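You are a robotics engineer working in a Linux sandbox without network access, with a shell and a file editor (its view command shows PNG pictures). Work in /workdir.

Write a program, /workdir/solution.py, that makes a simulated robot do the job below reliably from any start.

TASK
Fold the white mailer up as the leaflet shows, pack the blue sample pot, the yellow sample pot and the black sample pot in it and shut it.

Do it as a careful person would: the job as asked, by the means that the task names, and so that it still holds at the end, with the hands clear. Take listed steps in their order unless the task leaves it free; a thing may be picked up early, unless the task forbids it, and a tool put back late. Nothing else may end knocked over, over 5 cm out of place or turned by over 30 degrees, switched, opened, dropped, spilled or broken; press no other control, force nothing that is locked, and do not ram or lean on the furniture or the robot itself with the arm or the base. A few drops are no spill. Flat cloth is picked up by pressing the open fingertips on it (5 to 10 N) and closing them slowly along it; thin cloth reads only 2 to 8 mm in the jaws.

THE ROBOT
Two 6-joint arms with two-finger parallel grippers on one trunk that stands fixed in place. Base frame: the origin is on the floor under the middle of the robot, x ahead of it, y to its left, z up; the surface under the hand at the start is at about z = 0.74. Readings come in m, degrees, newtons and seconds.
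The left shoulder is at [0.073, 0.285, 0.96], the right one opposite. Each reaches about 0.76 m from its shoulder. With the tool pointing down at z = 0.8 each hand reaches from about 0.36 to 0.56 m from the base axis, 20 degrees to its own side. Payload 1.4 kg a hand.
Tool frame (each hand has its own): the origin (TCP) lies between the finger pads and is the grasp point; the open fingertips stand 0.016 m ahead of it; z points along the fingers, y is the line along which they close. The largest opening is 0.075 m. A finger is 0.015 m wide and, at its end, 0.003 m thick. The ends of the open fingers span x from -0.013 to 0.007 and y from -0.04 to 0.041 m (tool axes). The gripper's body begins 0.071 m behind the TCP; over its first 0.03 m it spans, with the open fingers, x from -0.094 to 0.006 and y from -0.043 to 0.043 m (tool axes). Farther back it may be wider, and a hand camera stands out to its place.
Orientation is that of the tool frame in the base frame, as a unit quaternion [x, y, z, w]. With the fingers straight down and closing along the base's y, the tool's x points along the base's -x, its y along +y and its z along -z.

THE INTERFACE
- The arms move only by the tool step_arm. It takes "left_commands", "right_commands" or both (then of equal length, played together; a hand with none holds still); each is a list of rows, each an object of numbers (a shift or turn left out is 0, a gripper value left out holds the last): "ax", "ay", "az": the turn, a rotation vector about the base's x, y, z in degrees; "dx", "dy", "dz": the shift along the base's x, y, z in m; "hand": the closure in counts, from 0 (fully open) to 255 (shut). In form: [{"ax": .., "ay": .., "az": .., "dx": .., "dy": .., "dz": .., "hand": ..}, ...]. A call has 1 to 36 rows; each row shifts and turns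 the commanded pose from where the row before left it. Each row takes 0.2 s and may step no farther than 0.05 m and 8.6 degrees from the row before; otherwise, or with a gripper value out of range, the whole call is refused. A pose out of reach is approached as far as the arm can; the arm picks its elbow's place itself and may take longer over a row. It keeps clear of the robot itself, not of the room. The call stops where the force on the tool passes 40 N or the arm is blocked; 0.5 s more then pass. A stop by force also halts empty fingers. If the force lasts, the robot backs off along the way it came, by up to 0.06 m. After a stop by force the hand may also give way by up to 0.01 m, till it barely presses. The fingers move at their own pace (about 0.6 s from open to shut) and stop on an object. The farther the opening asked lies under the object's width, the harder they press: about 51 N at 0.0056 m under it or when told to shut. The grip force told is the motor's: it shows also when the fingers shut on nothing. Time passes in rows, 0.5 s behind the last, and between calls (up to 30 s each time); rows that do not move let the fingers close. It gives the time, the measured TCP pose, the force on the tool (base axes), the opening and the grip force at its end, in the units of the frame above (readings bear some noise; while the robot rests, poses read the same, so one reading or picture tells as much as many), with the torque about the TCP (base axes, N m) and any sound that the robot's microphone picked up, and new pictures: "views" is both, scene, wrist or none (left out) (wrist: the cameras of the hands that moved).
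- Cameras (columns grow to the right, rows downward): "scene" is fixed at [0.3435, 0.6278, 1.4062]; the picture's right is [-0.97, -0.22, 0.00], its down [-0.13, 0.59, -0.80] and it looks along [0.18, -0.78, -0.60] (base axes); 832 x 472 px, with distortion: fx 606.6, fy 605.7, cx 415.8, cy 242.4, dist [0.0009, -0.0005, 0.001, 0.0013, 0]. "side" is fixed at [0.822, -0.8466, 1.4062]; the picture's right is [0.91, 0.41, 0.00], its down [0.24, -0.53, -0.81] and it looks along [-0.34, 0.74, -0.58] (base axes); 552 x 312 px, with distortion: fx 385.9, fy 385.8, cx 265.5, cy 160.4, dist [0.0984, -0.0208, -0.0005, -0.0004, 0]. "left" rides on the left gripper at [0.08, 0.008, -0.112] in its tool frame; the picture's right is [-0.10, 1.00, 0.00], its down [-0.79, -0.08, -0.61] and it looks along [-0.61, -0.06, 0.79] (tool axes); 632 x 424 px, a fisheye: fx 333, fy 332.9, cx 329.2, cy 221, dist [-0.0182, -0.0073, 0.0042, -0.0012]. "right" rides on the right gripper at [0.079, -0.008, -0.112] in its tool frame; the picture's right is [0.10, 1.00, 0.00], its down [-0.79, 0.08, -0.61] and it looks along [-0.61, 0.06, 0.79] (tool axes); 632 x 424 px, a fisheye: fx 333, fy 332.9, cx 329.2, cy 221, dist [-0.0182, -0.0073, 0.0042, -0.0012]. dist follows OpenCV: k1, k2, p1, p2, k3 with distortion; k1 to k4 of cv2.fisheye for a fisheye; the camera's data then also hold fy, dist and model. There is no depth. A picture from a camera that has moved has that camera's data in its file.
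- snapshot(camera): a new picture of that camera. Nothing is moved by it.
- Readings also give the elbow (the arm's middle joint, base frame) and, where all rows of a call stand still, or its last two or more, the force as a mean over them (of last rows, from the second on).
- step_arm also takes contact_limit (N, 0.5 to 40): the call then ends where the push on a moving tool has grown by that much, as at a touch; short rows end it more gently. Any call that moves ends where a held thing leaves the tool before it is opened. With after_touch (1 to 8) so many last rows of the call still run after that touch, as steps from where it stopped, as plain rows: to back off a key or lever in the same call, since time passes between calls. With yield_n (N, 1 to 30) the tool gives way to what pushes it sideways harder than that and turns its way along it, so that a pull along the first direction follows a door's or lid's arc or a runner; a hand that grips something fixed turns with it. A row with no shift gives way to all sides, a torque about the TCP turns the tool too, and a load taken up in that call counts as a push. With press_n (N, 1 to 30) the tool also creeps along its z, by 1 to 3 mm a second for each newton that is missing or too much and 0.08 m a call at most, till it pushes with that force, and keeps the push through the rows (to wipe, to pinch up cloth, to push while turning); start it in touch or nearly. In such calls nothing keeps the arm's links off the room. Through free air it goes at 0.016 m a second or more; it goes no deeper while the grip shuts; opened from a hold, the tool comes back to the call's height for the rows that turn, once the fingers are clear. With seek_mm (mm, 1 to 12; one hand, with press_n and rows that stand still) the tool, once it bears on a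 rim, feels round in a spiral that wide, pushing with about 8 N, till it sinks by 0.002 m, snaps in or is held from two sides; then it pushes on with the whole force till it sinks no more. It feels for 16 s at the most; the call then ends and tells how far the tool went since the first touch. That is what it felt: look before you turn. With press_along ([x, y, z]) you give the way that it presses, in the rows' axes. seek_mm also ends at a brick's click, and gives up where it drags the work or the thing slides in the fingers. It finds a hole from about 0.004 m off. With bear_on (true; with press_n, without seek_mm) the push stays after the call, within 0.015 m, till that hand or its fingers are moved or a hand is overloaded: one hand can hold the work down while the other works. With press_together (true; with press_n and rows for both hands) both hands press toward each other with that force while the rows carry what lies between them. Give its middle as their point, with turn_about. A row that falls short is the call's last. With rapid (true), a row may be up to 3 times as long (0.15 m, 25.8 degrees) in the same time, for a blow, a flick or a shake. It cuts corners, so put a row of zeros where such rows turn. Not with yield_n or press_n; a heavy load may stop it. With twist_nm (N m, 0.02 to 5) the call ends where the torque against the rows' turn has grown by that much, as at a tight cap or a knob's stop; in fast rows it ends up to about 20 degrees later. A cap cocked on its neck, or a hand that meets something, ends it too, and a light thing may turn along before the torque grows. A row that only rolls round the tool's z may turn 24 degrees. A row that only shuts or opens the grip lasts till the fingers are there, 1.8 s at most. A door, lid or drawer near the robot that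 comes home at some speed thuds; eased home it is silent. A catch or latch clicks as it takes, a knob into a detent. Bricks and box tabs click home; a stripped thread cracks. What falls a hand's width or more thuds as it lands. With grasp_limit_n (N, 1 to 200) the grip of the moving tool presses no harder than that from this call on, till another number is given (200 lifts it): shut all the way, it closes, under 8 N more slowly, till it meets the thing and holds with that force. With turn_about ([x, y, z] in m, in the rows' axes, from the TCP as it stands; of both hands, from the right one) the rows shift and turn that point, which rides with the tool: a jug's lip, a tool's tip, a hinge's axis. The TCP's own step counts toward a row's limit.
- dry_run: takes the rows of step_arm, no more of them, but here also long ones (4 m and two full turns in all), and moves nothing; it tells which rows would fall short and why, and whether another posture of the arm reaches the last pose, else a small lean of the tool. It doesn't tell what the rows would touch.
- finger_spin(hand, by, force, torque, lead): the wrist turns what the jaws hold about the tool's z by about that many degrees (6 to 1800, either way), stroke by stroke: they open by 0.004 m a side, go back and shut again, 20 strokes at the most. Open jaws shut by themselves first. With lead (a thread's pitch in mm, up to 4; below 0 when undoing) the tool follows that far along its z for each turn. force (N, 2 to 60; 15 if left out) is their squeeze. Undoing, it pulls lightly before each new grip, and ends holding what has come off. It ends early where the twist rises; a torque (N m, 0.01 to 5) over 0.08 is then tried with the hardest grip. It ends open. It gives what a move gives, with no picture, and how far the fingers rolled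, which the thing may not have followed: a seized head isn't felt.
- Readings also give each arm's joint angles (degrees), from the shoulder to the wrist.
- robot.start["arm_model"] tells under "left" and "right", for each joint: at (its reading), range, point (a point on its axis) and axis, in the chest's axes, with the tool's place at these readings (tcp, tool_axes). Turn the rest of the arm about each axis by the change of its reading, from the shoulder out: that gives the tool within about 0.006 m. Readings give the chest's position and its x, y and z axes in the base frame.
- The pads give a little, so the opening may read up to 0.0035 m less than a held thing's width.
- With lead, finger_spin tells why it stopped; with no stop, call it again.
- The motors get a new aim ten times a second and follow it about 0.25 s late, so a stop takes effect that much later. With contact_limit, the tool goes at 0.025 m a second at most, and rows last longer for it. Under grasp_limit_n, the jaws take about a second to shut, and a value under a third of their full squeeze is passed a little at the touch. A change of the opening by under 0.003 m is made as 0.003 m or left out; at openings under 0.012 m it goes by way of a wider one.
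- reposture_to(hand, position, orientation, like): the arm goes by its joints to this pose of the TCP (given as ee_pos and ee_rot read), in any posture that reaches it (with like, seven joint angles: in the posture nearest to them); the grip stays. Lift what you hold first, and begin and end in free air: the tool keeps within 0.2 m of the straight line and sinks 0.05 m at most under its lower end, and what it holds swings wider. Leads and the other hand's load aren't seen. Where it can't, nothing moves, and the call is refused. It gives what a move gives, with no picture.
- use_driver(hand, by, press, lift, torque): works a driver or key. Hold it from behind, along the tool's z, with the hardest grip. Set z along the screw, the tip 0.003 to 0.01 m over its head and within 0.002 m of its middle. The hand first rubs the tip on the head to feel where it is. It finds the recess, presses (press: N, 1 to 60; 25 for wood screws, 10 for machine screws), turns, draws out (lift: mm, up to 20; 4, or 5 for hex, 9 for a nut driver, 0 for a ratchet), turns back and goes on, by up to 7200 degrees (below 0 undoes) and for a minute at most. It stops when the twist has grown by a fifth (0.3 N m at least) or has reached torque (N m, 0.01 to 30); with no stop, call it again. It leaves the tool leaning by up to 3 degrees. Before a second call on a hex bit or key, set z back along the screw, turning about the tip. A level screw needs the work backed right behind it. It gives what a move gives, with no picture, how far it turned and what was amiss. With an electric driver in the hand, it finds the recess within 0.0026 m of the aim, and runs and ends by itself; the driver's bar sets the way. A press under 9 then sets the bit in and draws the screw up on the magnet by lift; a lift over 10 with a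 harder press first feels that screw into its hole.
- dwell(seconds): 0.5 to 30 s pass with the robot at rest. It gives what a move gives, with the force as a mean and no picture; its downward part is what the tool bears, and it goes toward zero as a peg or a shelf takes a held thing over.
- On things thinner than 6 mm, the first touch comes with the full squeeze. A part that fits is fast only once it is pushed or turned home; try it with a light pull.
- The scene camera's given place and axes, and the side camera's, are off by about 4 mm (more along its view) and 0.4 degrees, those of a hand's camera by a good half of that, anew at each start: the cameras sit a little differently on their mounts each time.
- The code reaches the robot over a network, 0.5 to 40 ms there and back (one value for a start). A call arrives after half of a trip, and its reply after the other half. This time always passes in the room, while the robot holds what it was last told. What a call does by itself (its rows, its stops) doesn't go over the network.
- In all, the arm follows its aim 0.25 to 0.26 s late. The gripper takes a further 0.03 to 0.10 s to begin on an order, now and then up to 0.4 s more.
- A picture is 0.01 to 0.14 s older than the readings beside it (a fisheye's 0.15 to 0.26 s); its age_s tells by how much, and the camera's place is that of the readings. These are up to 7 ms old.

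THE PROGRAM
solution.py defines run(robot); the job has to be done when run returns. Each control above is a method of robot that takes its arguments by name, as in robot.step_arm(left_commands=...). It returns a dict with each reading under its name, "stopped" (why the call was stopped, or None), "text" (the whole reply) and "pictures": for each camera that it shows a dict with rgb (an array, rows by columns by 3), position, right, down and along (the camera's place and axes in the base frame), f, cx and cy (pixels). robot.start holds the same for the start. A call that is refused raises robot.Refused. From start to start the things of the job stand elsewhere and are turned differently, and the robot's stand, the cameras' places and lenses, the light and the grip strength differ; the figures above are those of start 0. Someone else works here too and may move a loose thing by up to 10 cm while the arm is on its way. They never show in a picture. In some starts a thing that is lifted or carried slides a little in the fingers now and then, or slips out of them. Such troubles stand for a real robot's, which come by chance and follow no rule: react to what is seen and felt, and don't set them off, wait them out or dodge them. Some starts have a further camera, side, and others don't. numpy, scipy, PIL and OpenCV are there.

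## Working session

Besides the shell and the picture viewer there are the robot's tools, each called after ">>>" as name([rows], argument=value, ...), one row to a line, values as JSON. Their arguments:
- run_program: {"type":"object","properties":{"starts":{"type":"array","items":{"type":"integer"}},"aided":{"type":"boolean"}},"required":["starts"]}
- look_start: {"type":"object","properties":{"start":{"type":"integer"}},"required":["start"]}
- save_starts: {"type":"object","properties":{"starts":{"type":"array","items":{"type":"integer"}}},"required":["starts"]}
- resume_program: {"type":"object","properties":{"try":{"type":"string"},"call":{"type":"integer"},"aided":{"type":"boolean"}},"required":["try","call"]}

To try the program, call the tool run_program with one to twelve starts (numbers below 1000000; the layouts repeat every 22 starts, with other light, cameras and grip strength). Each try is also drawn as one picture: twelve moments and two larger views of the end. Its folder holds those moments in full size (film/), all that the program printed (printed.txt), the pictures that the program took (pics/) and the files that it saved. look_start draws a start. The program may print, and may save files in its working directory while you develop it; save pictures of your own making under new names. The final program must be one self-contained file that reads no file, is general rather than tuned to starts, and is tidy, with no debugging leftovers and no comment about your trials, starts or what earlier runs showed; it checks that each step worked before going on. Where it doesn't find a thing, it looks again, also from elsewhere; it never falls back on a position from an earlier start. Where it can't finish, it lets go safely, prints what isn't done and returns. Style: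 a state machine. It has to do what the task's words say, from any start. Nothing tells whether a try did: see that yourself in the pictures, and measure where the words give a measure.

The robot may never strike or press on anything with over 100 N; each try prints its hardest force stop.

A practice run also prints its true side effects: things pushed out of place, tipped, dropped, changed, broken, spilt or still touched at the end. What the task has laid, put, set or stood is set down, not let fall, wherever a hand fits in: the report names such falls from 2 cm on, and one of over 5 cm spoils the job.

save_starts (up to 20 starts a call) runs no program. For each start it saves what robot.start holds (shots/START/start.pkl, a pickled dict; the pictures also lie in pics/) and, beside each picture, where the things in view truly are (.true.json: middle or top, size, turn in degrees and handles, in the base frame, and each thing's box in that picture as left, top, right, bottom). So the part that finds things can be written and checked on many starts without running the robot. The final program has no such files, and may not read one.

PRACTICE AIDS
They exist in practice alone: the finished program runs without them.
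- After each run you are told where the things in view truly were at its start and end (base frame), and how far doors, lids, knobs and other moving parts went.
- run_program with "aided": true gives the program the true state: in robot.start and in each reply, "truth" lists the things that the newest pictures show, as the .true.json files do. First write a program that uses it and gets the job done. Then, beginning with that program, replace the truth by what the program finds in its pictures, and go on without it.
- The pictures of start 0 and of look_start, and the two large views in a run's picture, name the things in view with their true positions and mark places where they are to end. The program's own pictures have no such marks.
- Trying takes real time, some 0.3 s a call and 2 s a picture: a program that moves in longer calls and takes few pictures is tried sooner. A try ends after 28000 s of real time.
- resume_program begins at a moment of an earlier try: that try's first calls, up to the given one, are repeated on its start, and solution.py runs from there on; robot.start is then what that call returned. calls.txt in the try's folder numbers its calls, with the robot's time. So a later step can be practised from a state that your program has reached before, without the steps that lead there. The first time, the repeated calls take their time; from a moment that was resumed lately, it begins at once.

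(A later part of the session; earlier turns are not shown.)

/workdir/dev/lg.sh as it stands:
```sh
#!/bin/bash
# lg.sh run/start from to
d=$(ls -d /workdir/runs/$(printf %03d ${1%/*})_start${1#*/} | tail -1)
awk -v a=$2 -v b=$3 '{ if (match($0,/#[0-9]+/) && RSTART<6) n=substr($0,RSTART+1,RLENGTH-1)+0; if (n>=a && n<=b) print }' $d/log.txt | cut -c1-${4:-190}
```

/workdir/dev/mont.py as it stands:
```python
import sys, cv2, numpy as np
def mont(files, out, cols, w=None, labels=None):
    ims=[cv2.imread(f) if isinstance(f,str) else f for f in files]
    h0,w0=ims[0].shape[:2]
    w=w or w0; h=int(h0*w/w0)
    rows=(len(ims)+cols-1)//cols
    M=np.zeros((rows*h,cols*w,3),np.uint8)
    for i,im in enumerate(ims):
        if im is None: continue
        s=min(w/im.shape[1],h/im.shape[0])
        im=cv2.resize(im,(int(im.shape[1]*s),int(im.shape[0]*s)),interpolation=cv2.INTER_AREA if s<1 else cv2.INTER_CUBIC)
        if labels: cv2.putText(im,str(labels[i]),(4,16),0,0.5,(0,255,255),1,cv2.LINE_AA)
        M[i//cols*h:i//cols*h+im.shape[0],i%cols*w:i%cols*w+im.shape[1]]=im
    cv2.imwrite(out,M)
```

```bash
cd /workdir; cat runs/084_start4/printed.txt | cut -c1-600 | head -60; head -5 runs/081_start4/calls.txt | cut -c1-400; cat dev/fake2.py
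```

```text
up l e[-0.2 -2.2  1.1  0.2  0.1 -0.1] F[4.3, -1.0, 0.6] r e[ 1.6  0.  -0.5 -0.1  0.2 -0.2] F[0.8, 0.0, 0.0] 2.2 None
press l e[19.4  6.4 22.2  1.3 -3.6  0.1] F[-2.4, -1.8, 16.5] r e[ 1.5 -0.2 -0.6 -0.1  0.2 -0.4] F[0.2, 0.6, 1.3] 5.8 None
dict_keys(['stopped', 'text', 'right hand would fall short', 'truth', 'pictures']) right hand would fall short: row 3, 4, 5, 6, 7, 8 (row 3: the arm would meet the robot's body; short by 0.004 m and 0.0 degrees; no clear posture reaches the last pose from here; it does with the tool turned by [29.0, 0.0, 8.0] degrees about the base axes)
every row is in reach
time_s: 7.7
left_ee_pos: [0.3653, 0.416, 0.7558]
left_ee_rot: [-0.002, 0.994, -0.007, 0.112]
left_ft_force: [-1.7, -1.0, 17.1]
left_torque: [0.1, 0.09, 0.02]
left_gripper_width: 0.0
left_finger_force: 38.3
left_joint angles: [-20.9, 29.8, 0.0, 122.6, 15.9, 84.7, -20.1]
left_elbow: [0.201, 0.354, 1.1891]
right_ee_pos: [0.6013, -0.3012, 0.8594]
right_ee_rot: [0.002, 0.99, -0.002, 0.144]
right_ft_force: [-8.0, 0.4, 0.8]
right_torque: [-0.01, -0.07, -0.03]
right_gripper_width: 0.0
right_finger_force: 38.0
right_joint angles: [-0.1, 71.0, 0.0, 19.9, 72.7, 90.2, 0.1]
right_elbow: [0.3301, -0.3, 1.04
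short l e[19.4  6.4 22.2  1.3 -3.7  0.1] F[-1.7, -1.0, 17.1] r e[ 2.271e+02 -1.200e+00  3.400e+00 -2.000e-01 -1.500e+00 -3.000e-01] F[-8.0, 0.4, 0.8] 7.7 None
time_s: 9.7
left_ee_pos: [0.3654, 0.416, 0.7558]
left_ee_rot: [-0.002, 0.994, -0.007, 0.112]
left_ft_force: [-1.8, -0.3, 17.1]
left_torque: [-0.02, 0.14, -0.03]
left_gripper_width: 0.0
left_finger_force: 38.5
left_joint angles: [-20.9, 29.8, 0.0, 122.6, 15.9, 84.6, -20.1]
left_elbow: [0.201, 0.354, 
repost l e[19.5  6.4 22.2  1.3 -3.7  0.1] F[-1.8, -0.3, 17.1] r e[-0.5  0.1 -0.3 -0.2  0.7 -0.1] F[5.7, -0.3, 0.5] 9.7 None
time_s: 10.4
left_ee_pos: [0.3653, 0.416, 0.7558]
left_ee_rot: [-0.002, 0.994, -0.007, 0.112]
left_ft_force: [-2.5, -0.3, 17.4]
left_torque: [0.06, 0.05, 0.01]
left_gripper_width: 0.0
left_finger_force: 38.5
left_joint angles: [-20.9, 29.8, 0.0, 122.6, 15.9, 84.6, -20.1]
left_elbow: [0.201, 0.354, 1
repost l e[19.4  6.4 22.2  1.3 -3.7  0.1] F[-2.5, -0.3, 17.4] r e[ 0.1 -0.3 -0.  -0.2  0.7 -0.1] F[3.5, 0.1, 1.4] 10.4 None
z l e[19.5  6.4 22.2  1.3 -3.7  0.1] F[-2.6, -1.7, 16.1] r e[-1.5  0.2 -4.2 -0.2  0.4 -0.1] F[0.4, 1.1, -0.9] 11.3 None
z l e[19.5  6.4 22.2  1.3 -3.7  0.1] F[-0.7, -1.6, 16.3] r e[-0.4 -0.7  1.9 -0.2 -0.4 -0.1] F[1.5, 0.6, 0.1] 12.3 None
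z l e[19.5  6.4 22.2  1.3 -3.7  0.1] F[-1.5, -0.4, 15.9] r e[-3.  -0.8 -4.4 -0.2  0.3 -0.1] F[-0.4, 0.3, -1.7] 13.2 None
z l e[19.4  6.4 22.2  1.3 -3.7  0.1] F[-1.4, -0.4, 15.9] r e[-0.3 -1.1  0.8 -0.2 -0.5 -0.1] F[0.7, 0.3, -0.6] 14.2 None
time_s: 15.0
left_ee_pos: [0.3659, 0.4155, 0.7575]
left_ee_rot: [-0.002, 0.994, -0.008, 0.111]
left_ft_force: [0.7, 0.1, 0.1]
left_torque: [0.0, 0.06, 0.05]
left_gripper_width: 0.0
left_finger_force: 38.0
left_joint angles: [-20.8, 29.6, 0.0, 122.3, 16.5, 84.6, -20.1]
left_elbow: [0.1999, 0.353, 1.1
limit l e[20.   5.9 23.9  1.1 -3.6  0.1] F[0.7, 0.1, 0.1] r e[-1.5 -1.1  0.5 -0.2 -0.1 -0.1] F[-0.2, -0.3, -0.7] 15.0 stopped in row 2 (right hand): the force on the tool changed by as much as was asked; the commanded pose now lies on the row's line, as far along as the tool got
end l e[18.8  4.7 18.9  1.  -3.2 -0.1] F[1.8, 0.3, -3.5] r e[-1.5 -1.2  0.5 -0.2 -0.1 -0.1] F[-0.5, 0.1, -0.3] 16.6 None
1 1.8 s step_arm
2 1.8 s snapshot
3 7.5 s step_arm
4 7.5 s snapshot
5 9.4 s step_arm
"offline reach and collision check of solution.py: fake2.py START [states to list touches for]"
import sys; sys.path.insert(0,'/workdir/dev')
import lib, json, glob, os, pickle, numpy as np
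from shape import arm,dist,boxv
from scipy.spatial.transform import Rotation as Rot
BODY=[boxv((-.2,.13),(-.42,.42),(.82,.92))]
G={}; exec(compile(open('/workdir/solution.py').read(),'solution.py','exec'),G); globals().update({k:v for k,v in G.items() if not k.startswith('__')})
SHOW=sys.argv[2].split(',') if len(sys.argv)>2 else []
class Fake:
    Refused=ValueError
    def __init__(s,i):
        s.start=pickle.load(open(f'/workdir/shots/{i}/start.pkl','rb')); T={}
        for f in glob.glob(f'/workdir/shots/{i}/pics/*.true.json'):
            for t in json.load(open(f))['things']: T[t['name']]=t
        s.T=T; s.r=dict(s.start); s.k={h:lib.Kin(s.start,h) for h in HANDS}; s.n=0; s.t=0
    def step_arm(s,**kw):
        s.n+=1; r=s.r=dict(s.r,stopped=None,text=''); bad={}; hit={}; j=_D['job']
        P={h:[np.array(r[h+'_ee_pos']),Rot.from_quat(r[h+'_ee_rot']).as_matrix(),np.radians(np.array(r[h+'_joint angles'])[lib.J])] for h in s.k}
        n=max(len(kw.get(h+'_commands',[])) for h in s.k); s.t+=.5+.2*n; r['time_s']=s.t
        def low(k,v,lim,*a):
            if v<lim and v<bad.get(k,(99,))[0]: bad[k]=(round(v),)+a
        if j.state in SHOW: Pn={k:(F@np.array([(x,y,z) for z in(0,3) for x,y in PANELS[k].outline]))/1000 for k,F in j.mailer.frames().items()}
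        for i in range(n):
            for h in s.k:
                rows=kw.get(h+'_commands')
                if not rows: continue
                row=rows[i]; p,R,q=P[h]; d=np.array([row.get(k,0) for k in('dx','dy','dz')]); w=np.array([row.get(k,0) for k in('ax','ay','az')])
                if np.linalg.norm(d)>.05 or np.linalg.norm(w)>8.6: bad['step']=(0,d,w)
                p=p+d; R=lib.rv(np.radians(w))@R
                if 'hand' in row: r[h+'_gripper_width']=max(.075*(1-row['hand']/255),.041 if kw.get('grasp_limit_n')==25 else .002)
                q,e,m=s.k[h].ik(p,R,q); P[h]=[p,R,q]; low('reach '+h,m-e*1000,3,i,np.degrees(q).round(),p.round(3))
            if i%2==(n-1)%2 or j.state in SHOW:
                S={h:arm(s.k[h],P[h][2],r[h+'_gripper_width'],h) for h in s.k}
                for h in S:
                    low('body '+h,dist(S[h][:13],BODY,.02)[0]*1000,10,i)
                    low('table '+h,min(x[:,2].min() for x in S[h][8:])*1000-740,-11 if 'ear' in j.state or 'front' in j.state else 15,i)
                    if j.state in SHOW and h+'_commands' in kw:
                        for k in Pn:
                            d=dist(S[h],[Pn[k]],.006)
                            if d[1] is not None: e=hit.setdefault(h[0]+':'+_ab(k),[i,set(),9]); e[1].add(d[1]); e[2]=min(e[2],d[0]*1000)
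                d=dist(*S.values(),.02); low('hh',d[0]*1000,10,i,d[1:])
        for h in s.k:
            p,R,q=P[h]; r[h+'_ee_pos']=p; r[h+'_ee_rot']=Rot.from_matrix(R).as_quat(); r[h+'_joint angles']=np.insert(np.degrees(q),2,0)
        if j.state=='roll_side': r['text']='heard: click'
        f=sys._getframe()
        while f and not(f.f_code.co_filename=='solution.py' and f.f_code.co_qualname.startswith('Job.') and f.f_code.co_name!='carry'): f=f.f_back
        w=f'#{s.n}/{n} {j.state[:9]}.{f.f_code.co_name}:{f.f_lineno}'
        if hit: print(w,*[f'{k}@{v[0]}{sorted(v[1])}{v[2]:.0f}' for k,v in hit.items()],file=sys.stderr)
        if bad: print(w,bad,file=sys.stderr)
        return r
    def snapshot(s,camera): s.n+=1; return s.start
    def dwell(s,seconds): s.n+=1; s.t+=seconds; return s.r
os.makedirs('/tmp/fake',exist_ok=True); os.chdir('/tmp/fake')
F=Fake(int(sys.argv[1])); m=F.T['white mailer']; M0=Mailer(on_table(*np.array(m['centre'][:2])*1000,m['yaw']+90))
pots={c:np.array(F.T[c+' sample pot']['centre'][:2])*1000 for c in POTS}; inbox=[]
G['search']=lambda p,m,*a:M0
G['refine']=lambda p,m,*a:(m,np.zeros((1,6)),[np.eye(6)*1e-6]); G['scan']=lambda p,m,*a:m; G['support']=lambda *a:(1,999)
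def fp(pics,c,pts,pitch,allowed=True):
    if pts.shape[0]<80: return pots[c],float(c in inbox)
    F.c=c; return pots[c],1.
G['find_pot']=fp
oc=Job.carry
def carry(s,h,*w):
    oc(s,h,*w); pots[F.c]=(s.bot.pose(h)@GRASP)[:2]
    if s.state=='pack_pots' and F.c not in inbox: inbox.append(F.c)
Job.carry=carry
ot=Table.__init__
def ti(s,p,m,k): ot(s,[Picture(c,Frame(np.array(c['position'])*1000,np.array([c['right'],c['down'],c['along']]).T),0,0,[]) for c in F.start['pictures'].values()],m,pots.values()); s.far=max(s.far,660)
Table.__init__=ti
so=sys.stdout; G['run'](F); L=open('log.txt').read()
if 'Traceback' in L: print(L[L.index('Traceback'):])
```

```bash
cd /workdir; grep -h -i "reach" runs/084_start4/printed.txt | cut -c1-600; grep -h "out of reach" runs/08[0-3]*/log.txt | cut -c1-260; ls runs/084_start4
```

```text
dict_keys(['stopped', 'text', 'right hand would fall short', 'truth', 'pictures']) right hand would fall short: row 3, 4, 5, 6, 7, 8 (row 3: the arm would meet the robot's body; short by 0.004 m and 0.0 degrees; no clear posture reaches the last pose from here; it does with the tool turned by [29.0, 0.0, 8.0] degrees about the base axes)
every row is in reach
   #154 r(-16 30 28) e(4 -13 33) F(-11 5 14) w2.7 ! right hand out of reach, approached as far as the arm can: row 14 (row
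   #578 l(-49 -22 95) e(74 -7 76) F(9 3 11) w0.0 r(-39 -21 84) e(-12 4 10) F(-4 -4 1) w7.4 ! left hand out of reach, approached as far as the arm can: row 5 (row 5
   #368 l(-16 83 59) e(-2 -1 -11) F(3 -2 -3) w28.1 ! left hand out of reach, approached as far as the arm can: row 6 (row 6
   #90 r(72 -270 71) e(-13 4 -1) F(-2 1 -0) w74.5 ! right hand out of reach, approached as far as the arm can: row 3 (row 
   #108 r(73 -267 69) e(-25 13 -3) F(-4 1 1) w74.9 ! right hand out of reach, approached as far as the arm can: row 3 (row 
   #356 r(-26 -88 5) o(-1 20 0.2) e(33 29 30) F(1 0 8) w8.9 ! right hand out of reach, approached as far as the arm can: row 12 (row heard: click, click
calls.txt
film
film.png
pics
printed.txt
solution.py
```

```bash
cd /workdir; dev/lg.sh 81/4 522 600 230; cat runs/082_start1/log.txt | cut -c1-200; cat runs/083_start6/log.txt | cut -c1-200
```

```text
  #522 look (490 2 -0) moved(0 1 0) sup 0.60/3 err[ 0.  -0.8  0.2] lwt 91/80 liw 94/99 rfe 82/90 rbe 84/90
#522 t=835 real=1174 == fold_wings left
   #523 l(-90 149 187) e(-3 3 -2) F(2 -2 0) w74.4 r(-86 -150 190) e(-2 -2 -0) F(-1 -1 -1) w74.7
  #526 look (490 2 -0) moved(0 0 0) sup 0.60/3 err[-0.2 -1.1  0.2] l -0/0 lW 2/1 lwt 93/80 liw 92/99 rfe 82/90 rbe 83/90 rW 2/1 riw 99/93
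  ORACLE ['lwt'] 
   #527 l(-164 356 157) e(-2 -1 -3) F(3 -1 -3) w74.4 r(-155 -361 162) e(2 1 2) F(-0 3 0) w74.7
   #528 r(59 -66 130) e(-1 -2 -3) F(10 -2 -1) w30.0
   #529 r(59 -67 129) e(-1 -2 -3) F(-1 -1 0) w2.6
   #530 l(53 115 123) e(-5 1 -7) F(7 1 0) w28.5
   #531 l(54 116 125) e(-5 2 -5) F(-2 -0 -0) w2.6
   #532 l(24 69 125) e(-5 -2 -4) F(-2 3 0) w2.6
   #533 l(-17 133 151) e(-1 1 -4) F(4 -2 -2) w24.1
   #534 l(55 124 125) e(-7 4 -7) F(9 3 -1) w64.0
   #535 l(49 68 125) e(-5 9 -10) F(3 3 0) w44.0
   #536 l(54 64 124) e(-1 16 -8) F(-2 4 0) w12.6
   #537 l(59 63 124) e(-1 16 -8) F(-1 4 1) w3.3
   #538 l(59 63 123) e(-1 16 -8) F(-2 4 -0) w3.3
   #539 r(58 -159 133) e(-1 1 0) F(-8 4 2) w28.5
   #540 r(58 -117 128) e(-0 -2 -2) F(1 -1 1) w28.5
   #541 r(61 -119 129) e(2 -4 -1) F(9 -1 -1) w2.2
   #542 r(31 -89 132) e(1 -14 1) F(-2 -8 -1) w2.6
   #543 r(-17 -130 154) e(-1 1 -1) F(4 3 -2) w24.1
   #544 r(60 -123 130) e(-2 -2 -2) F(7 -3 1) w64.0
   #545 r(49 -63 130) e(-4 -4 -6) F(4 -2 -1) w44.0
   #546 r(56 -59 130) e(1 -10 -3) F(-3 -2 -1) w14.1
   #547 r(59 -55 131) e(0 -8 -2) F(-4 -2 1) w10.0
   #548 r(57 -54 130) e(-2 -7 -3) F(-2 -3 0) w8.1
   #549 l(40 150 141) e(-6 0 -8) F(-4 -1 -1) w30.0
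   #550 l(-88 151 185) e(-2 3 -5) F(2 -0 0) w74.7
   #554 l(-111 183 223) e(-5 2 -7) F(2 -2 -0) w74.7
   #558 l(-130 217 263) e(-3 2 -6) F(1 -0 -1) w74.7
  ORACLE not found
  #561 look (490 2 -0) moved(0 0 0) sup 0.30/3 err[-5.2 -3.1 -1.9] liw 92/99 rfe 82/90 rbe 83/90 riw 99/93
  ORACLE [] pose
#561 t=911 real=1328 == tuck_in left
   #562 l(-175 354 158) e(-5 -0 -2) F(-0 0 2) w74.7
      true [ 1.   0.  -0.9] 0 {'l': 0, 'tf': 0, 'lW': 104, 'rW': 172}
   #564 r(21 24 130) e(-1 -2 -1) F(-8 -0 0) w7.0
      true [-45.7  46.4  13.1] 0 {'l': 0, 'tf': 0, 'lW': 104, 'rW': 172}
   #566 r(-34 12 100) e(-1 -1 2) F(2 -0 2) w7.0
      true [-44.8  49.4  13.2] 1 {'l': 55, 'tf': 0, 'lW': 103, 'rW': 172}
   #568 l(-66 -10 151) e(-1 4 0) F(3 -3 2) w0.0
      true [ 2.2 -0.4 -1.1] 1 {'l': 55, 'tf': 6, 'lW': 103, 'rW': 172}
   #570 l(-73 -9 136) e(0 3 13) F(2 -1 8) w0.0 r(3 -39 98) e(-2 -1 -1) F(-0 -1 0) w7.0
      true [ 2.2 -0.4 -1. ] 0 {'l': 56, 'tf': 21, 'lW': 103, 'rW': 172}
   #572 l(-62 -14 124) e(-18 1 32) F(-9 4 18) w0.0 r(14 -47 97) e(26 -17 9) F(4 -3 -2) w7.4
      true [ 17.9 -13.   -3.1] 2 {'l': 63, 'tf': 23, 'lW': 103, 'rW': 172}
   #574 l(7 -34 102) e(13 -16 35) F(-1 -0 8) w0.0 r(-1 -37 96) e(17 -9 10) F(2 -1 1) w7.0
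      true [-0.3  2.2 -1.1] 0 {'l': 59, 'tf': 7, 'lW': 103, 'rW': 172}
   #576 l(-17 -25 105) e(44 -10 51) F(9 4 12) w0.0 r(-23 -26 94) e(-2 0 7) F(-3 -3 -0) w7.8
      true [-25.6  12.8   4.7] 0 {'l': 60, 'tf': 8, 'lW': 103, 'rW': 172}
   #578 l(-49 -22 95) e(74 -7 76) F(9 3 11) w0.0 r(-39 -21 84) e(-12 4 10) F(-4 -4 1) w7.4 ! left hand out of reach, approached as far as the arm can: row 5 (row 5
      true [-39.6  18.9   6.7] 0 {'l': 69, 'tf': 8, 'lW': 103, 'rW': 172}
   #580 l(-49 -14 103) e(26 1 21) F(3 0 -1) w0.0 r(-22 -25 84) e(-19 11 -2) F(-4 0 1) w7.0
      true [-21.1  14.9   2.1] 0 {'l': 70, 'tf': 8, 'lW': 103, 'rW': 172}
#581 t=947 real=1387 == shut_lid left
   #582 l(-9 3 120) e(20 3 18) F(0 0 1) w0.0
      true [10.2 -2.1 -3.9] 0 {'l': 69, 'tf': 8, 'lW': 103, 'rW': 172}
   #584 r(-22 -148 88) e(-3 3 1) F(0 1 4) w14.4
      true [  -9.8 -104.8  -12.8] 0 {'l': 65, 'tf': 8, 'lW': 103, 'rW': 164}
   #586 l(-29 19 61) e(18 3 17) F(0 0 0) w0.0
      true [  -9.8 -104.8  -12.8] 0 {'l': 65, 'tf': 8, 'lW': 103, 'rW': 164}
   #589 l(-18 4 146) e(18 4 10) F(-1 3 -2) w0.0
      true [ -10.1 -105.8  -12.9] 0 {'l': 65, 'tf': 8, 'lW': 103, 'rW': 164}
#590 t=965 real=1407 == check left
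   #592 l(-18 168 204) e(20 1 14) F(1 -2 0) w74.7 r(-127 -116 189) e(-3 0 -1) F(-1 -1 -0) w75.1
  #595 look (433 -43 3) moved(-11 -103 -14) sup 0.63/3 err[-0.7 -1.7  0. ] l 39/41 tf 86/8 liw 92/99 rfe 84/90
  ORACLE ['tf'] 
   #596 l(-64 413 173) e(18 4 13) F(-3 -2 -1) w74.7 r(-123 -312 161) e(-4 -0 1) F(-4 2 -3) w75.1
STUCK check the lid does not stay shut
   #597 l(-62 419 244) e(17 5 12) F(1 -1 -3) w74.7
   #598 l(-46 424 257) e(17 4 13) F(-6 -0 -4) w74.7
   #599 l(-62 416 174) e(19 7 14) F(6 0 1) w74.7
   #600 r(-140 -309 216) e(-1 1 -3) F(0 1 -3) w75.1
resume ('081_start1', 395) 0.0
#395 t=0 real=0 == roll_side left
   #396 l(-95 144 181) o(-59 26 -0.3) e(-5 -1 -8) F(0 0 -1) w74.8 r(-83 -149 190) o(62 27 -0.1) e(-2 -0 -0) F(1 0 -0) w75.0
  #398 look (384 16 1) moved(-7 7 2) sup 0.70/2 err[-0.6 -2.1  0.2] fw 88/0 bw 92/0 lbe 92/0 rfe 82/90 rbe 84/0 rwt 92/81 riw 90/99
   #399 r(22 -90 29) o(0 41 -0.5) e(-3 -1 1) F(-3 -1 1) w35.0
      true [-0.6 -2.1  0.3] 0 low 39? lwt 17? liw 1
   #402 r(24 -88 30) o(0 42 -0.2) e(-1 1 2) F(-0 1 2) w8.8
      true [-0.6  0.9  0.4] 0 low 39? lwt 17? liw 1
   #405 r(22 -88 28) o(1 41 -0.2) e(32 22 38) F(-2 1 16) w8.8
      true [-0.6  0.9  0.4] 0 low 39? lwt 17? liw 1
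   #408 l(-86 147 185) o(-61 27 -0.1) e(-2 -1 -5) F(1 -2 -0) w74.8
  #411 look (383 18 1) moved(-1 2 0) sup 0.57/3 err[ 0.2 -1.   0.2] lbe 91/0 low 39/39 lwt 18/17 rbe 84/90 rwt 92/80 riw 90/100
   #412 l(-26 178 60) o(-1 20 -40.3) e(-2 0 -2) F(0 1 3) w0.0
      true [ 0.2 -1.   0.3] 0 low 39 lwt 17 liw 1
   #415 l(-31 76 91) o(-0 19 -29.6) e(-5 6 -6) F(-1 3 2) w0.0
      true [ 0.2 -1.   0.3] 0 low 90 lwt 28 liw 4
   #418 l(-29 82 37) o(-1 19 -0.5) e(1 -12 4) F(-0 -1 4) w44.2
      true [ 0.2 -1.   0.3] 0 low 89 lwt 98 liw 38
   #421 l(-28 76 3) o(-1 19 -1.7) e(3 -9 2) F(1 -1 2) w37.2
      true [ 0.2 -1.   0.3] 0 low 89 lwt 98 liw 57
   #424 l(-27 85 8) o(0 19 -0.4) e(-3 -3 -9) F(-0 0 -0) w16.4 ! stopped in row 5 (left hand): the held thing left the tool; the comman
      true [ 4.2 -1.1  0.3] 1 low 90 lwt 70 liw 106
   #427 l(-25 88 16) o(0 20 -0.2) e(-1 0 -2) F(1 -1 -1) w16.4 r(24 -89 27) o(1 42 0.2) e(33 23 38) F(-2 -1 17) w8.8
      true [ 1.2 -1.   0.5] 0 low 90 lwt 70 liw 106
#429 t=741 real=64 == latch_side left
   #430 l(-26 88 15) o(-0 20 -0.0) e(-1 0 -2) F(0 0 -1) w10.6
      true [ 1.2 -1.   0.6] 0 low 90 lwt 69 liw 109
   #433 l(-28 89 1) o(0 19 -0.3) e(36 -25 27) F(-1 1 16) w10.5
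      true [ 1.2 -1.   0.6] 0 low 90 lwt 69 liw 110
   #436 l(-26 88 6) o(-0 20 -0.3) e(-2 -1 -6) F(5 -4 -3) w9.5
      true [ 2.2 -1.   0.4] 1 low 90 lwt 71 liw 109
   #439 l(-26 90 22) o(-0 20 -0.4) e(-2 0 -3) F(-0 0 -3) w13.9
      true [ 2.2 -1.   0.4] 0 low 90 lwt 74 liw 105
   #442 l(-26 90 22) o(-0 20 -0.4) e(-2 -0 -4) F(-1 -0 -1) w9.1
      true [ 2.2 -1.   0.4] 0 low 90 lwt 76 liw 104
   #445 l(-31 91 -4) o(-0 18 0.9) e(53 -36 41) F(-2 1 26) w9.2 ! heard: click, click
      true [ 2.2 -1.   0.4] 0 low 90 lwt 84 liw 97
   #448 l(-24 89 5) o(0 19 0.1) e(0 -0 -7) F(0 -1 -2) w9.0
      true [ 2.2 -1.   0.4] 1 low 90 lwt 84 liw 97
   #451 l(-24 88 86) o(-0 20 0.2) e(-0 -1 -3) F(1 0 -2) w26.0
      true [ 2.2 -1.   0.5] 0 low 90 lwt 83 liw 96
   #454 l(-22 87 73) o(-0 20 -0.2) e(1 -1 1) F(-2 2 2) w0.0
      true [ 2.2 -1.   0.5] 0 low 90 lwt 83 liw 96
   #457 l(-24 86 64) o(-0 20 -0.3) e(32 -22 32) F(-1 1 16) w0.0
      true [ 2.2 -1.   0.5] 0 low 90 lwt 86 liw 94
   #460 l(-24 88 96) o(-0 20 -0.0) e(0 -0 -3) F(1 0 -2) w0.0
      true [ 2.2 -1.   0.5] 0 low 90 lwt 85 liw 94
#462 t=764 real=120 end
resume ('081_start6', 330) 0.0
#330 t=0 real=0 == roll_side right
   #331 r(-86 -150 192) o(60 28 0.2) e(-2 -3 2) F(-1 -0 -1) w74.9
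  #334 look (358 8 -2) moved(3 2 -2) sup 0.63/3 err[-0.1  0.  -0.5] rfe 87/0 row 43/0 rwt 13/0
   #335 r(-22 -179 67) o(0 21 40.1) e(1 -1 5) F(-0 -2 2) w0.0
      true [-0.1  0.  -0.4] 0 row 44 rwt 17 riw 1
   #338 r(-26 -75 99) o(-0 20 29.6) e(-1 -5 1) F(-1 -2 -1) w0.0
      true [-1.1  1.  -0.7] 0 row 90 rwt 26 riw 4
   #341 r(-22 -82 50) o(0 20 0.7) e(7 14 17) F(2 4 6) w44.2
      true [-2.1  1.9 -2.5] 0 row 84 rwt 70 riw 54
   #344 r(-21 -77 12) o(-0 20 1.3) e(8 9 10) F(1 2 2) w37.3
      true [-2.1  0.9 -1.9] 0 row 89 rwt 98 riw 56
   #347 r(-21 -85 18) o(-1 20 1.0) e(3 3 -0) F(-1 -0 2) w16.5 ! stopped in row 5 (right hand): the held thing left the tool; the comma
      true [ 2.8  3.2 -2.8] 2 row 89 rwt 73 riw 99
   #350 l(26 86 27) o(3 43 -0.2) e(41 -23 39) F(-5 1 16) w2.0 r(-24 -87 17) o(-0 20 -0.0) e(-0 0 -1) F(-1 2 -0) w16.5
      true [-0.2  3.  -2.5] 0 row 90 rwt 70 riw 107
#352 t=578 real=56 == latch_side right
   #353 r(-24 -87 18) o(-0 20 0.2) e(0 1 -0) F(-0 -0 1) w10.6
      true [-0.2  3.  -2.5] 0 row 90 rwt 69 riw 110
   #356 r(-26 -88 5) o(-1 20 0.2) e(33 29 30) F(1 0 8) w8.9 ! right hand out of reach, approached as far as the arm can: row 12 (row heard: click, click
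      true [-0.2  3.  -2.5] 0 row 90 rwt 81 riw 100
   #359 r(-24 -89 10) o(-1 20 0.3) e(0 1 -2) F(2 1 -8) w8.9
      true [ 0.9  1.1 -2. ] 1 row 90 rwt 80 riw 100
   #362 r(-17 -81 101) o(0 22 1.5) e(7 7 10) F(0 -0 -2) w25.7
      true [ 0.9  1.1 -2.5] 0 row 90 rwt 80 riw 99
   #365 r(-14 -79 88) o(0 22 1.9) e(10 9 15) F(-1 -1 1) w0.0
      true [ 0.9  1.1 -2.5] 0 row 90 rwt 80 riw 99
   #368 r(-26 -90 66) o(0 19 -0.9) e(27 21 32) F(1 -0 10) w0.0
      true [ 0.9  1.1 -2.5] 0 row 90 rwt 80 riw 99
   #371 r(-15 -80 110) o(0 22 1.4) e(8 7 9) F(1 1 -1) w0.0
      true [ 0.9  1.1 -2.5] 0 row 90 rwt 80 riw 99
#373 t=591 real=96 end
```

```bash
cd /workdir; cat dev/shape.py | cut -c1-260; cat dev/plan2.py | cut -c1-220; cat runs/077_start4/printed.txt | cut -c1-220 | head -60
```

```text
"convex pieces of the arm, for offline planning"
import numpy as np
from scipy.spatial import ConvexHull, cKDTree
from lib import *
def boxv(x,y,z): return np.array([(a,b,c) for a in x for b in y for c in z],float)
def cyl(a,b,r,n=12):
    a,b=np.array(a,float),np.array(b,float); d=(b-a)/np.linalg.norm(b-a); u=np.cross(d,[.3,.5,.8]); u/=np.linalg.norm(u); v=np.cross(d,u)
    t=np.arange(n)*2*np.pi/n; ring=r*(np.outer(np.cos(t),u)+np.outer(np.sin(t),v)); return np.vstack([a+ring,b+ring])
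SEC=[(17,-7,4,2.5),(-8,-27,5,6.5),(-40,-55,6,20),(-50,-72,6,24),(-58,-94,6,24),(-70,-94,6,24)]
def hand(w,side):
    out=[]
    for s in(1,-1):
        S=[boxv((x0,x1),(s*w*500,s*(w*500+t)),(z,)) for z,x0,x1,t in SEC]
        out+=[np.vstack(S[:2]),np.vstack(S[1:3]),np.vstack(S[2:4]),np.vstack(S[3:])]
    cy=8 if side=='left' else -8
    out+=[boxv((-94,6),(-43,43),(-100,-70)),cyl((-42.6,0,-100),(-42.6,0,-200),29),boxv((-15,80),(-5,5),(-126,-116)),boxv((-12,12),(-12,12),(-12,12))@ry(-38).T+(89,cy,-121)]
    return [o/1000 for o in out]
def arm(K,q,w,side):
    p,R,P,A=K.fk(q,True); out=[o@R.T+p for o in hand(w,side)]
    c=p+R@[-.0426,0,-.168]; d=P[4]-c; d=A[4]*np.sign(d@A[4])
    out+=[cyl(c+d*.035,c+d*.098,.033),cyl(P[3]-A[3]*.036,P[3]+A[3]*.036,.034),cyl(P[3],c+d*.02,.025)]
    f=P[3]-P[2]; f/=np.linalg.norm(f); up=np.cross(A[2],f); up*=np.sign(up[2])
    out+=[cyl(P[2]+up*.058,P[3],.032),cyl(P[1],P[2],.036),cyl(P[2]-A[2]*.045,P[2]+A[2]*.045,.045)]
    return out
def gjk(A,B):
    "distance of two convex vertex sets (Frank-Wolfe with exact simplex solve)"
    from scipy.optimize import nnls
    v=A.mean(0)-B.mean(0); W=[]
    for it in range(25):
        w=A[np.argmin(A@v)]-B[np.argmax(B@v)]
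        if W and v@v-v@w<1e-8: break
        W.append(w); M=np.array(W); l,_=nnls(np.vstack([M.T,np.ones(len(W))]),np.array([0,0,0,1.])); l/=l.sum(); v=l@M; W=[x for x,k in zip(W,l) if k>0]
        if v@v<1e-10: return 0.
    return np.linalg.norm(v)
def dist(As,Bs,far=.06):
    ca=np.array([a.mean(0) for a in As]); cb=np.array([a.mean(0) for a in Bs]); ra=np.array([np.linalg.norm(a-c,axis=1).max() for a,c in zip(As,ca)]); rb=np.array([np.linalg.norm(a-c,axis=1).max() for a,c in zip(Bs,cb)])
    L=np.linalg.norm(ca[:,None]-cb[None],axis=-1)-ra[:,None]-rb[None]; best=(far,None,None)
    for k in np.argsort(L.ravel()):
        i,j=divmod(k,len(Bs))
        if L[i,j]>best[0]: break
        d=gjk(As[i],Bs[j])
        if d<best[0]: best=(d,int(i),int(j))
        if d==0: break
    return best
import sys; sys.path.insert(0,'/workdir/dev')
import lib,pickle,numpy as np,glob
from shape import arm,dist,boxv
exec(''.join(open(f).read() for f in sorted(glob.glob('/workdir/src/p*.py'))))
st=pickle.load(open('/workdir/shots/4/start.pkl','rb')); K={h:lib.Kin(st,h) for h in HANDS}
TRAY={k:90 for k in HINGES if k.split()[-1] not in('lid','flap','wing')}
ab=lambda k:''.join(w[0] for w in k.split())
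def pieces(m): return {k:(F@np.array([(x,y,z) for z in(0,3) for x,y in PANELS[k].outline]))/1000 for k,F in m.frames().items()}
def body(h,w,gap):
    q,e,mg=K[h].ik(w.pose.p/1000,w.pose.R); return arm(K[h],q,gap/1000,h),(mg if e<1e-4 else -e*1000)
def clear(h,w,gap,m,skip=('base',),far=.03):
    S,mg=body(h,w,gap); d={k:dist(S,[P],far) for k,P in pieces(m).items() if k not in skip}; k=min(d,key=lambda k:d[k][0])
    return (round(d[k][0]*1000) if mg>3 else -1),ab(k),d[k][1],round(min(x[:,2].min() for x in S[8:])*1000-740)
```

```bash
cd /workdir; cat dev/sv.py | cut -c1-250; cat dev/tl.py | cut -c1-250
```

```text
"sv.py RUN n0[-n1] ... [-t true|fit|model|none] : montage of saved shots"
import sys,pickle,glob
import numpy as np
exec(open('/workdir/src/p1_geometry.py').read()+open('/workdir/src/p2_vision.py').read())
np.set_printoptions(precision=1,suppress=True,linewidth=200)
sys.path.insert(0,'/workdir/dev')
from mont import mont
def rundir(r):
    n,_,s=r.partition('/'); return sorted(glob.glob(f'/workdir/runs/{int(n):03d}_start{s or "*"}'))[-1]
def shots(r): return pickle.load(open(rundir(r)+'/shots2.pkl','rb'))
def pic(s):
    L=dict(s['lens'],rgb=cv2.imdecode(s['lens']['rgb'],1)); return Picture(L,Frame(*s['pose']),s['pivot'],s['spread'],s['obstacles'])
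def ml(t): return t and Mailer(Frame(t[0],t[1]),t[2])
def overlay(p,m,reach=2):
    im=p.lens['rgb'][...,::-1].copy()
    if m is None: return im
    P,pan,g,f=p.measure(m,reach)
    for q,x in zip(p.project(P),f): cv2.circle(im,tuple((q*16).astype(int)),16,(0,255,0) if abs(x)<1.5 else (0,0,255),-1,cv2.LINE_AA,4)
    return im
if __name__=='__main__':
    import argparse
    a=argparse.ArgumentParser(); a.add_argument('run'); a.add_argument('ns',nargs='*'); a.add_argument('-t',default='none'); a.add_argument('-c',type=int,default=2); a.add_argument('-w',type=int,default=632); a.add_argument('-k',default=''); a.add_ar
    a=a.parse_args(); S=shots(a.run); R=[[int(v) for v in (n.split('-')*2)[:2]] for n in a.ns]
    ims=[];lab=[]
    for i,s in enumerate(S):
        if any(l<=s['n']<=h for l,h in R) and (not a.k or s['cam'] in a.k.split(',')):
            p=pic(s); m=None
            if a.t=='fit': m=ml(next((x['fit'] for x in S[i:i+10] if 'fit' in x),None))
            elif a.t!='none': m=ml(s[a.t])
            im=overlay(p,m)
            if a.z:
                M=ml(s['model']); z=[float(v) for v in a.z.split(',')]; c=p.project(M.pose@np.array(z[:3])); w=z[3]
                im=cv2.getRectSubPix(im,(int(w),int(w*.7)),tuple(map(float,c)))
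            ims.append(im); lab.append(f"{s['n']} {s['cam']}")
    print(lab); mont(ims,'/workdir/dev/m1.png',a.c,a.w,lab)
"tl.py runs... : offline test of Job.fit on saved looks"
import sys,pickle,glob,time,os
os.environ['OMP_NUM_THREADS']=os.environ['OPENBLAS_NUM_THREADS']='1'
import numpy as np
exec(''.join(open(f).read() for f in sorted(glob.glob('/workdir/src/p*.py'))))
np.set_printoptions(precision=1,suppress=True,linewidth=200)
sys.path.insert(0,'/workdir/dev')
from mont import mont
ab=lambda k:''.join(w[0] for w in k.split()) if 'wing' not in k else k[0]+'W'
def rundir(r):
    n,_,s=r.partition('/'); return sorted(glob.glob(f'/workdir/runs/{int(n):03d}_start{s or "*"}'))
def pic(s):
    L=dict(s['lens'],rgb=cv2.imdecode(s['lens']['rgb'],1)); return Picture(L,Frame(*s['pose']),s['pivot'],s['spread'],s['obstacles'])
def ml(t): return t and Mailer(Frame(t[0],t[1]),t[2])
def looks(d):
    S=pickle.load(open(d+'/shots2.pkl','rb'))
    for i,s in enumerate(S):
        if 'fit' in s and s['true']:
            j=i
            while S[j]['cam']!='left': j-=1
            yield S[j:i+1]
def overlay(p,m,reach=2):
    im=p.lens['rgb'][...,::-1].copy(); P,pan,g,f=p.measure(m,reach)
    for q,x in zip(p.project(P),f): cv2.circle(im,tuple((q*16).astype(int)),14,(0,255,0) if abs(x)<1.5 else (0,0,255),-1,cv2.LINE_AA,4)
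    return im
def setup(G):
    s=G[-1]; j=object.__new__(Job); j.holding=s['holding']; j.mailer=ml(s['model']); T=ml(s['true']); T.pose=Frame(*s['gauge'])@T.pose
    return j,T,s['doubts'] or {}
def err(m,T): d=m.pose.inv()@T.pose; return np.r_[d.p[:2],d.yaw]
def one(a):
    d,G=a; j,T,doubts=setup(G); P=[pic(x) for x in G[:NP]]; t=time.time()
    E=j.mailer.changed(j.box); m=j.fit(P,E,doubts); t=time.time()-t; sup=support(P,m); e=err(m,T)
    o=f"{d[14:17]}/{d[23:]:>3s} #{G[-1]['n']} {G[-1]['state'][:12]:12s} d{np.hypot(*err(E,T)[:2]):3.0f} sup {sup[0]:.2f} err{e} "+' '.join(f'{ab(h)} {m.angles[h]:.0f}/{T.angles[h]:.0f}' for h in doubts)
    bad=np.hypot(*e[:2])>3.5 or abs(e[2])>1.5 or any(abs(m.angles[h]-T.angles[h])>4 for h in doubts)
    w=0
    if NEG:
        rng=np.random.default_rng(G[-1]['n']); W=j.fit(P,T.changed(T.pose@Frame((*polar(rng.uniform(0,360),rng.uniform(30,90)),0),rz(rng.uniform(-15,15)))),{})
        if np.hypot(*err(W,T)[:2])>5: w=support(P,W)[0]; o+=f'  wrong {w:.2f}'
    return o,bad,sup[0],w,t,np.hypot(*e[:2]),[abs(m.angles[h]-T.angles[h]) for h in doubts]
if __name__=='__main__':
    import argparse,multiprocessing as mp
    a=argparse.ArgumentParser(); a.add_argument('runs',nargs='*'); a.add_argument('-s',default=''); a.add_argument('-v',action='store_true'); a.add_argument('-n',action='store_true'); a.add_argument('-p',type=int,default=2); a.add_argument('-i',defau
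    a=a.parse_args(); NEG=a.n; NP=a.p
    L=[(d,G) for r in a.runs for d in rundir(r) for G in looks(d) if not a.s or any(k in G[-1]['state'] for k in a.s.split(','))]
    if a.i:
        ims=[]
        for d,G in L:
            if str(G[-1]['n']) in a.i.split(','):
                j,T,doubts=setup(G); P=[pic(x) for x in G[:NP]]; m=j.fit(P,j.mailer.changed(j.box),doubts); ims+=[overlay(p,m) for p in P]; print(one((d,G))[0])
        mont(ims,'/workdir/dev/m1.png',NP,800 if NP==2 else 600); sys.exit()
    R=mp.Pool(2).map(one,L)
    for r in R:
        if a.v or r[1] or r[2]<0.7 or r[3]>0.5: print(r[0],'BAD'*int(r[1]))
    print(len(R),'bad',sum(r[1] for r in R),'minsup',np.sort([r[2] for r in R])[:4]*100,'maxwrong',np.sort([r[3] for r in R])[-4:]*100,'t %.2f'%np.mean([r[4] for r in R]),'med err %.2f'%np.median([r[5] for r in R]),'ang %.2f'%np.median(sum([r[6] for 
```

```bash
cd /workdir; python3 dev/sv.py 81/4 452-453 470-471 -z 0,0,40,260 -c 2 -w 520
```

```text
['452 left', '453 right', '470 left', '471 right']
```

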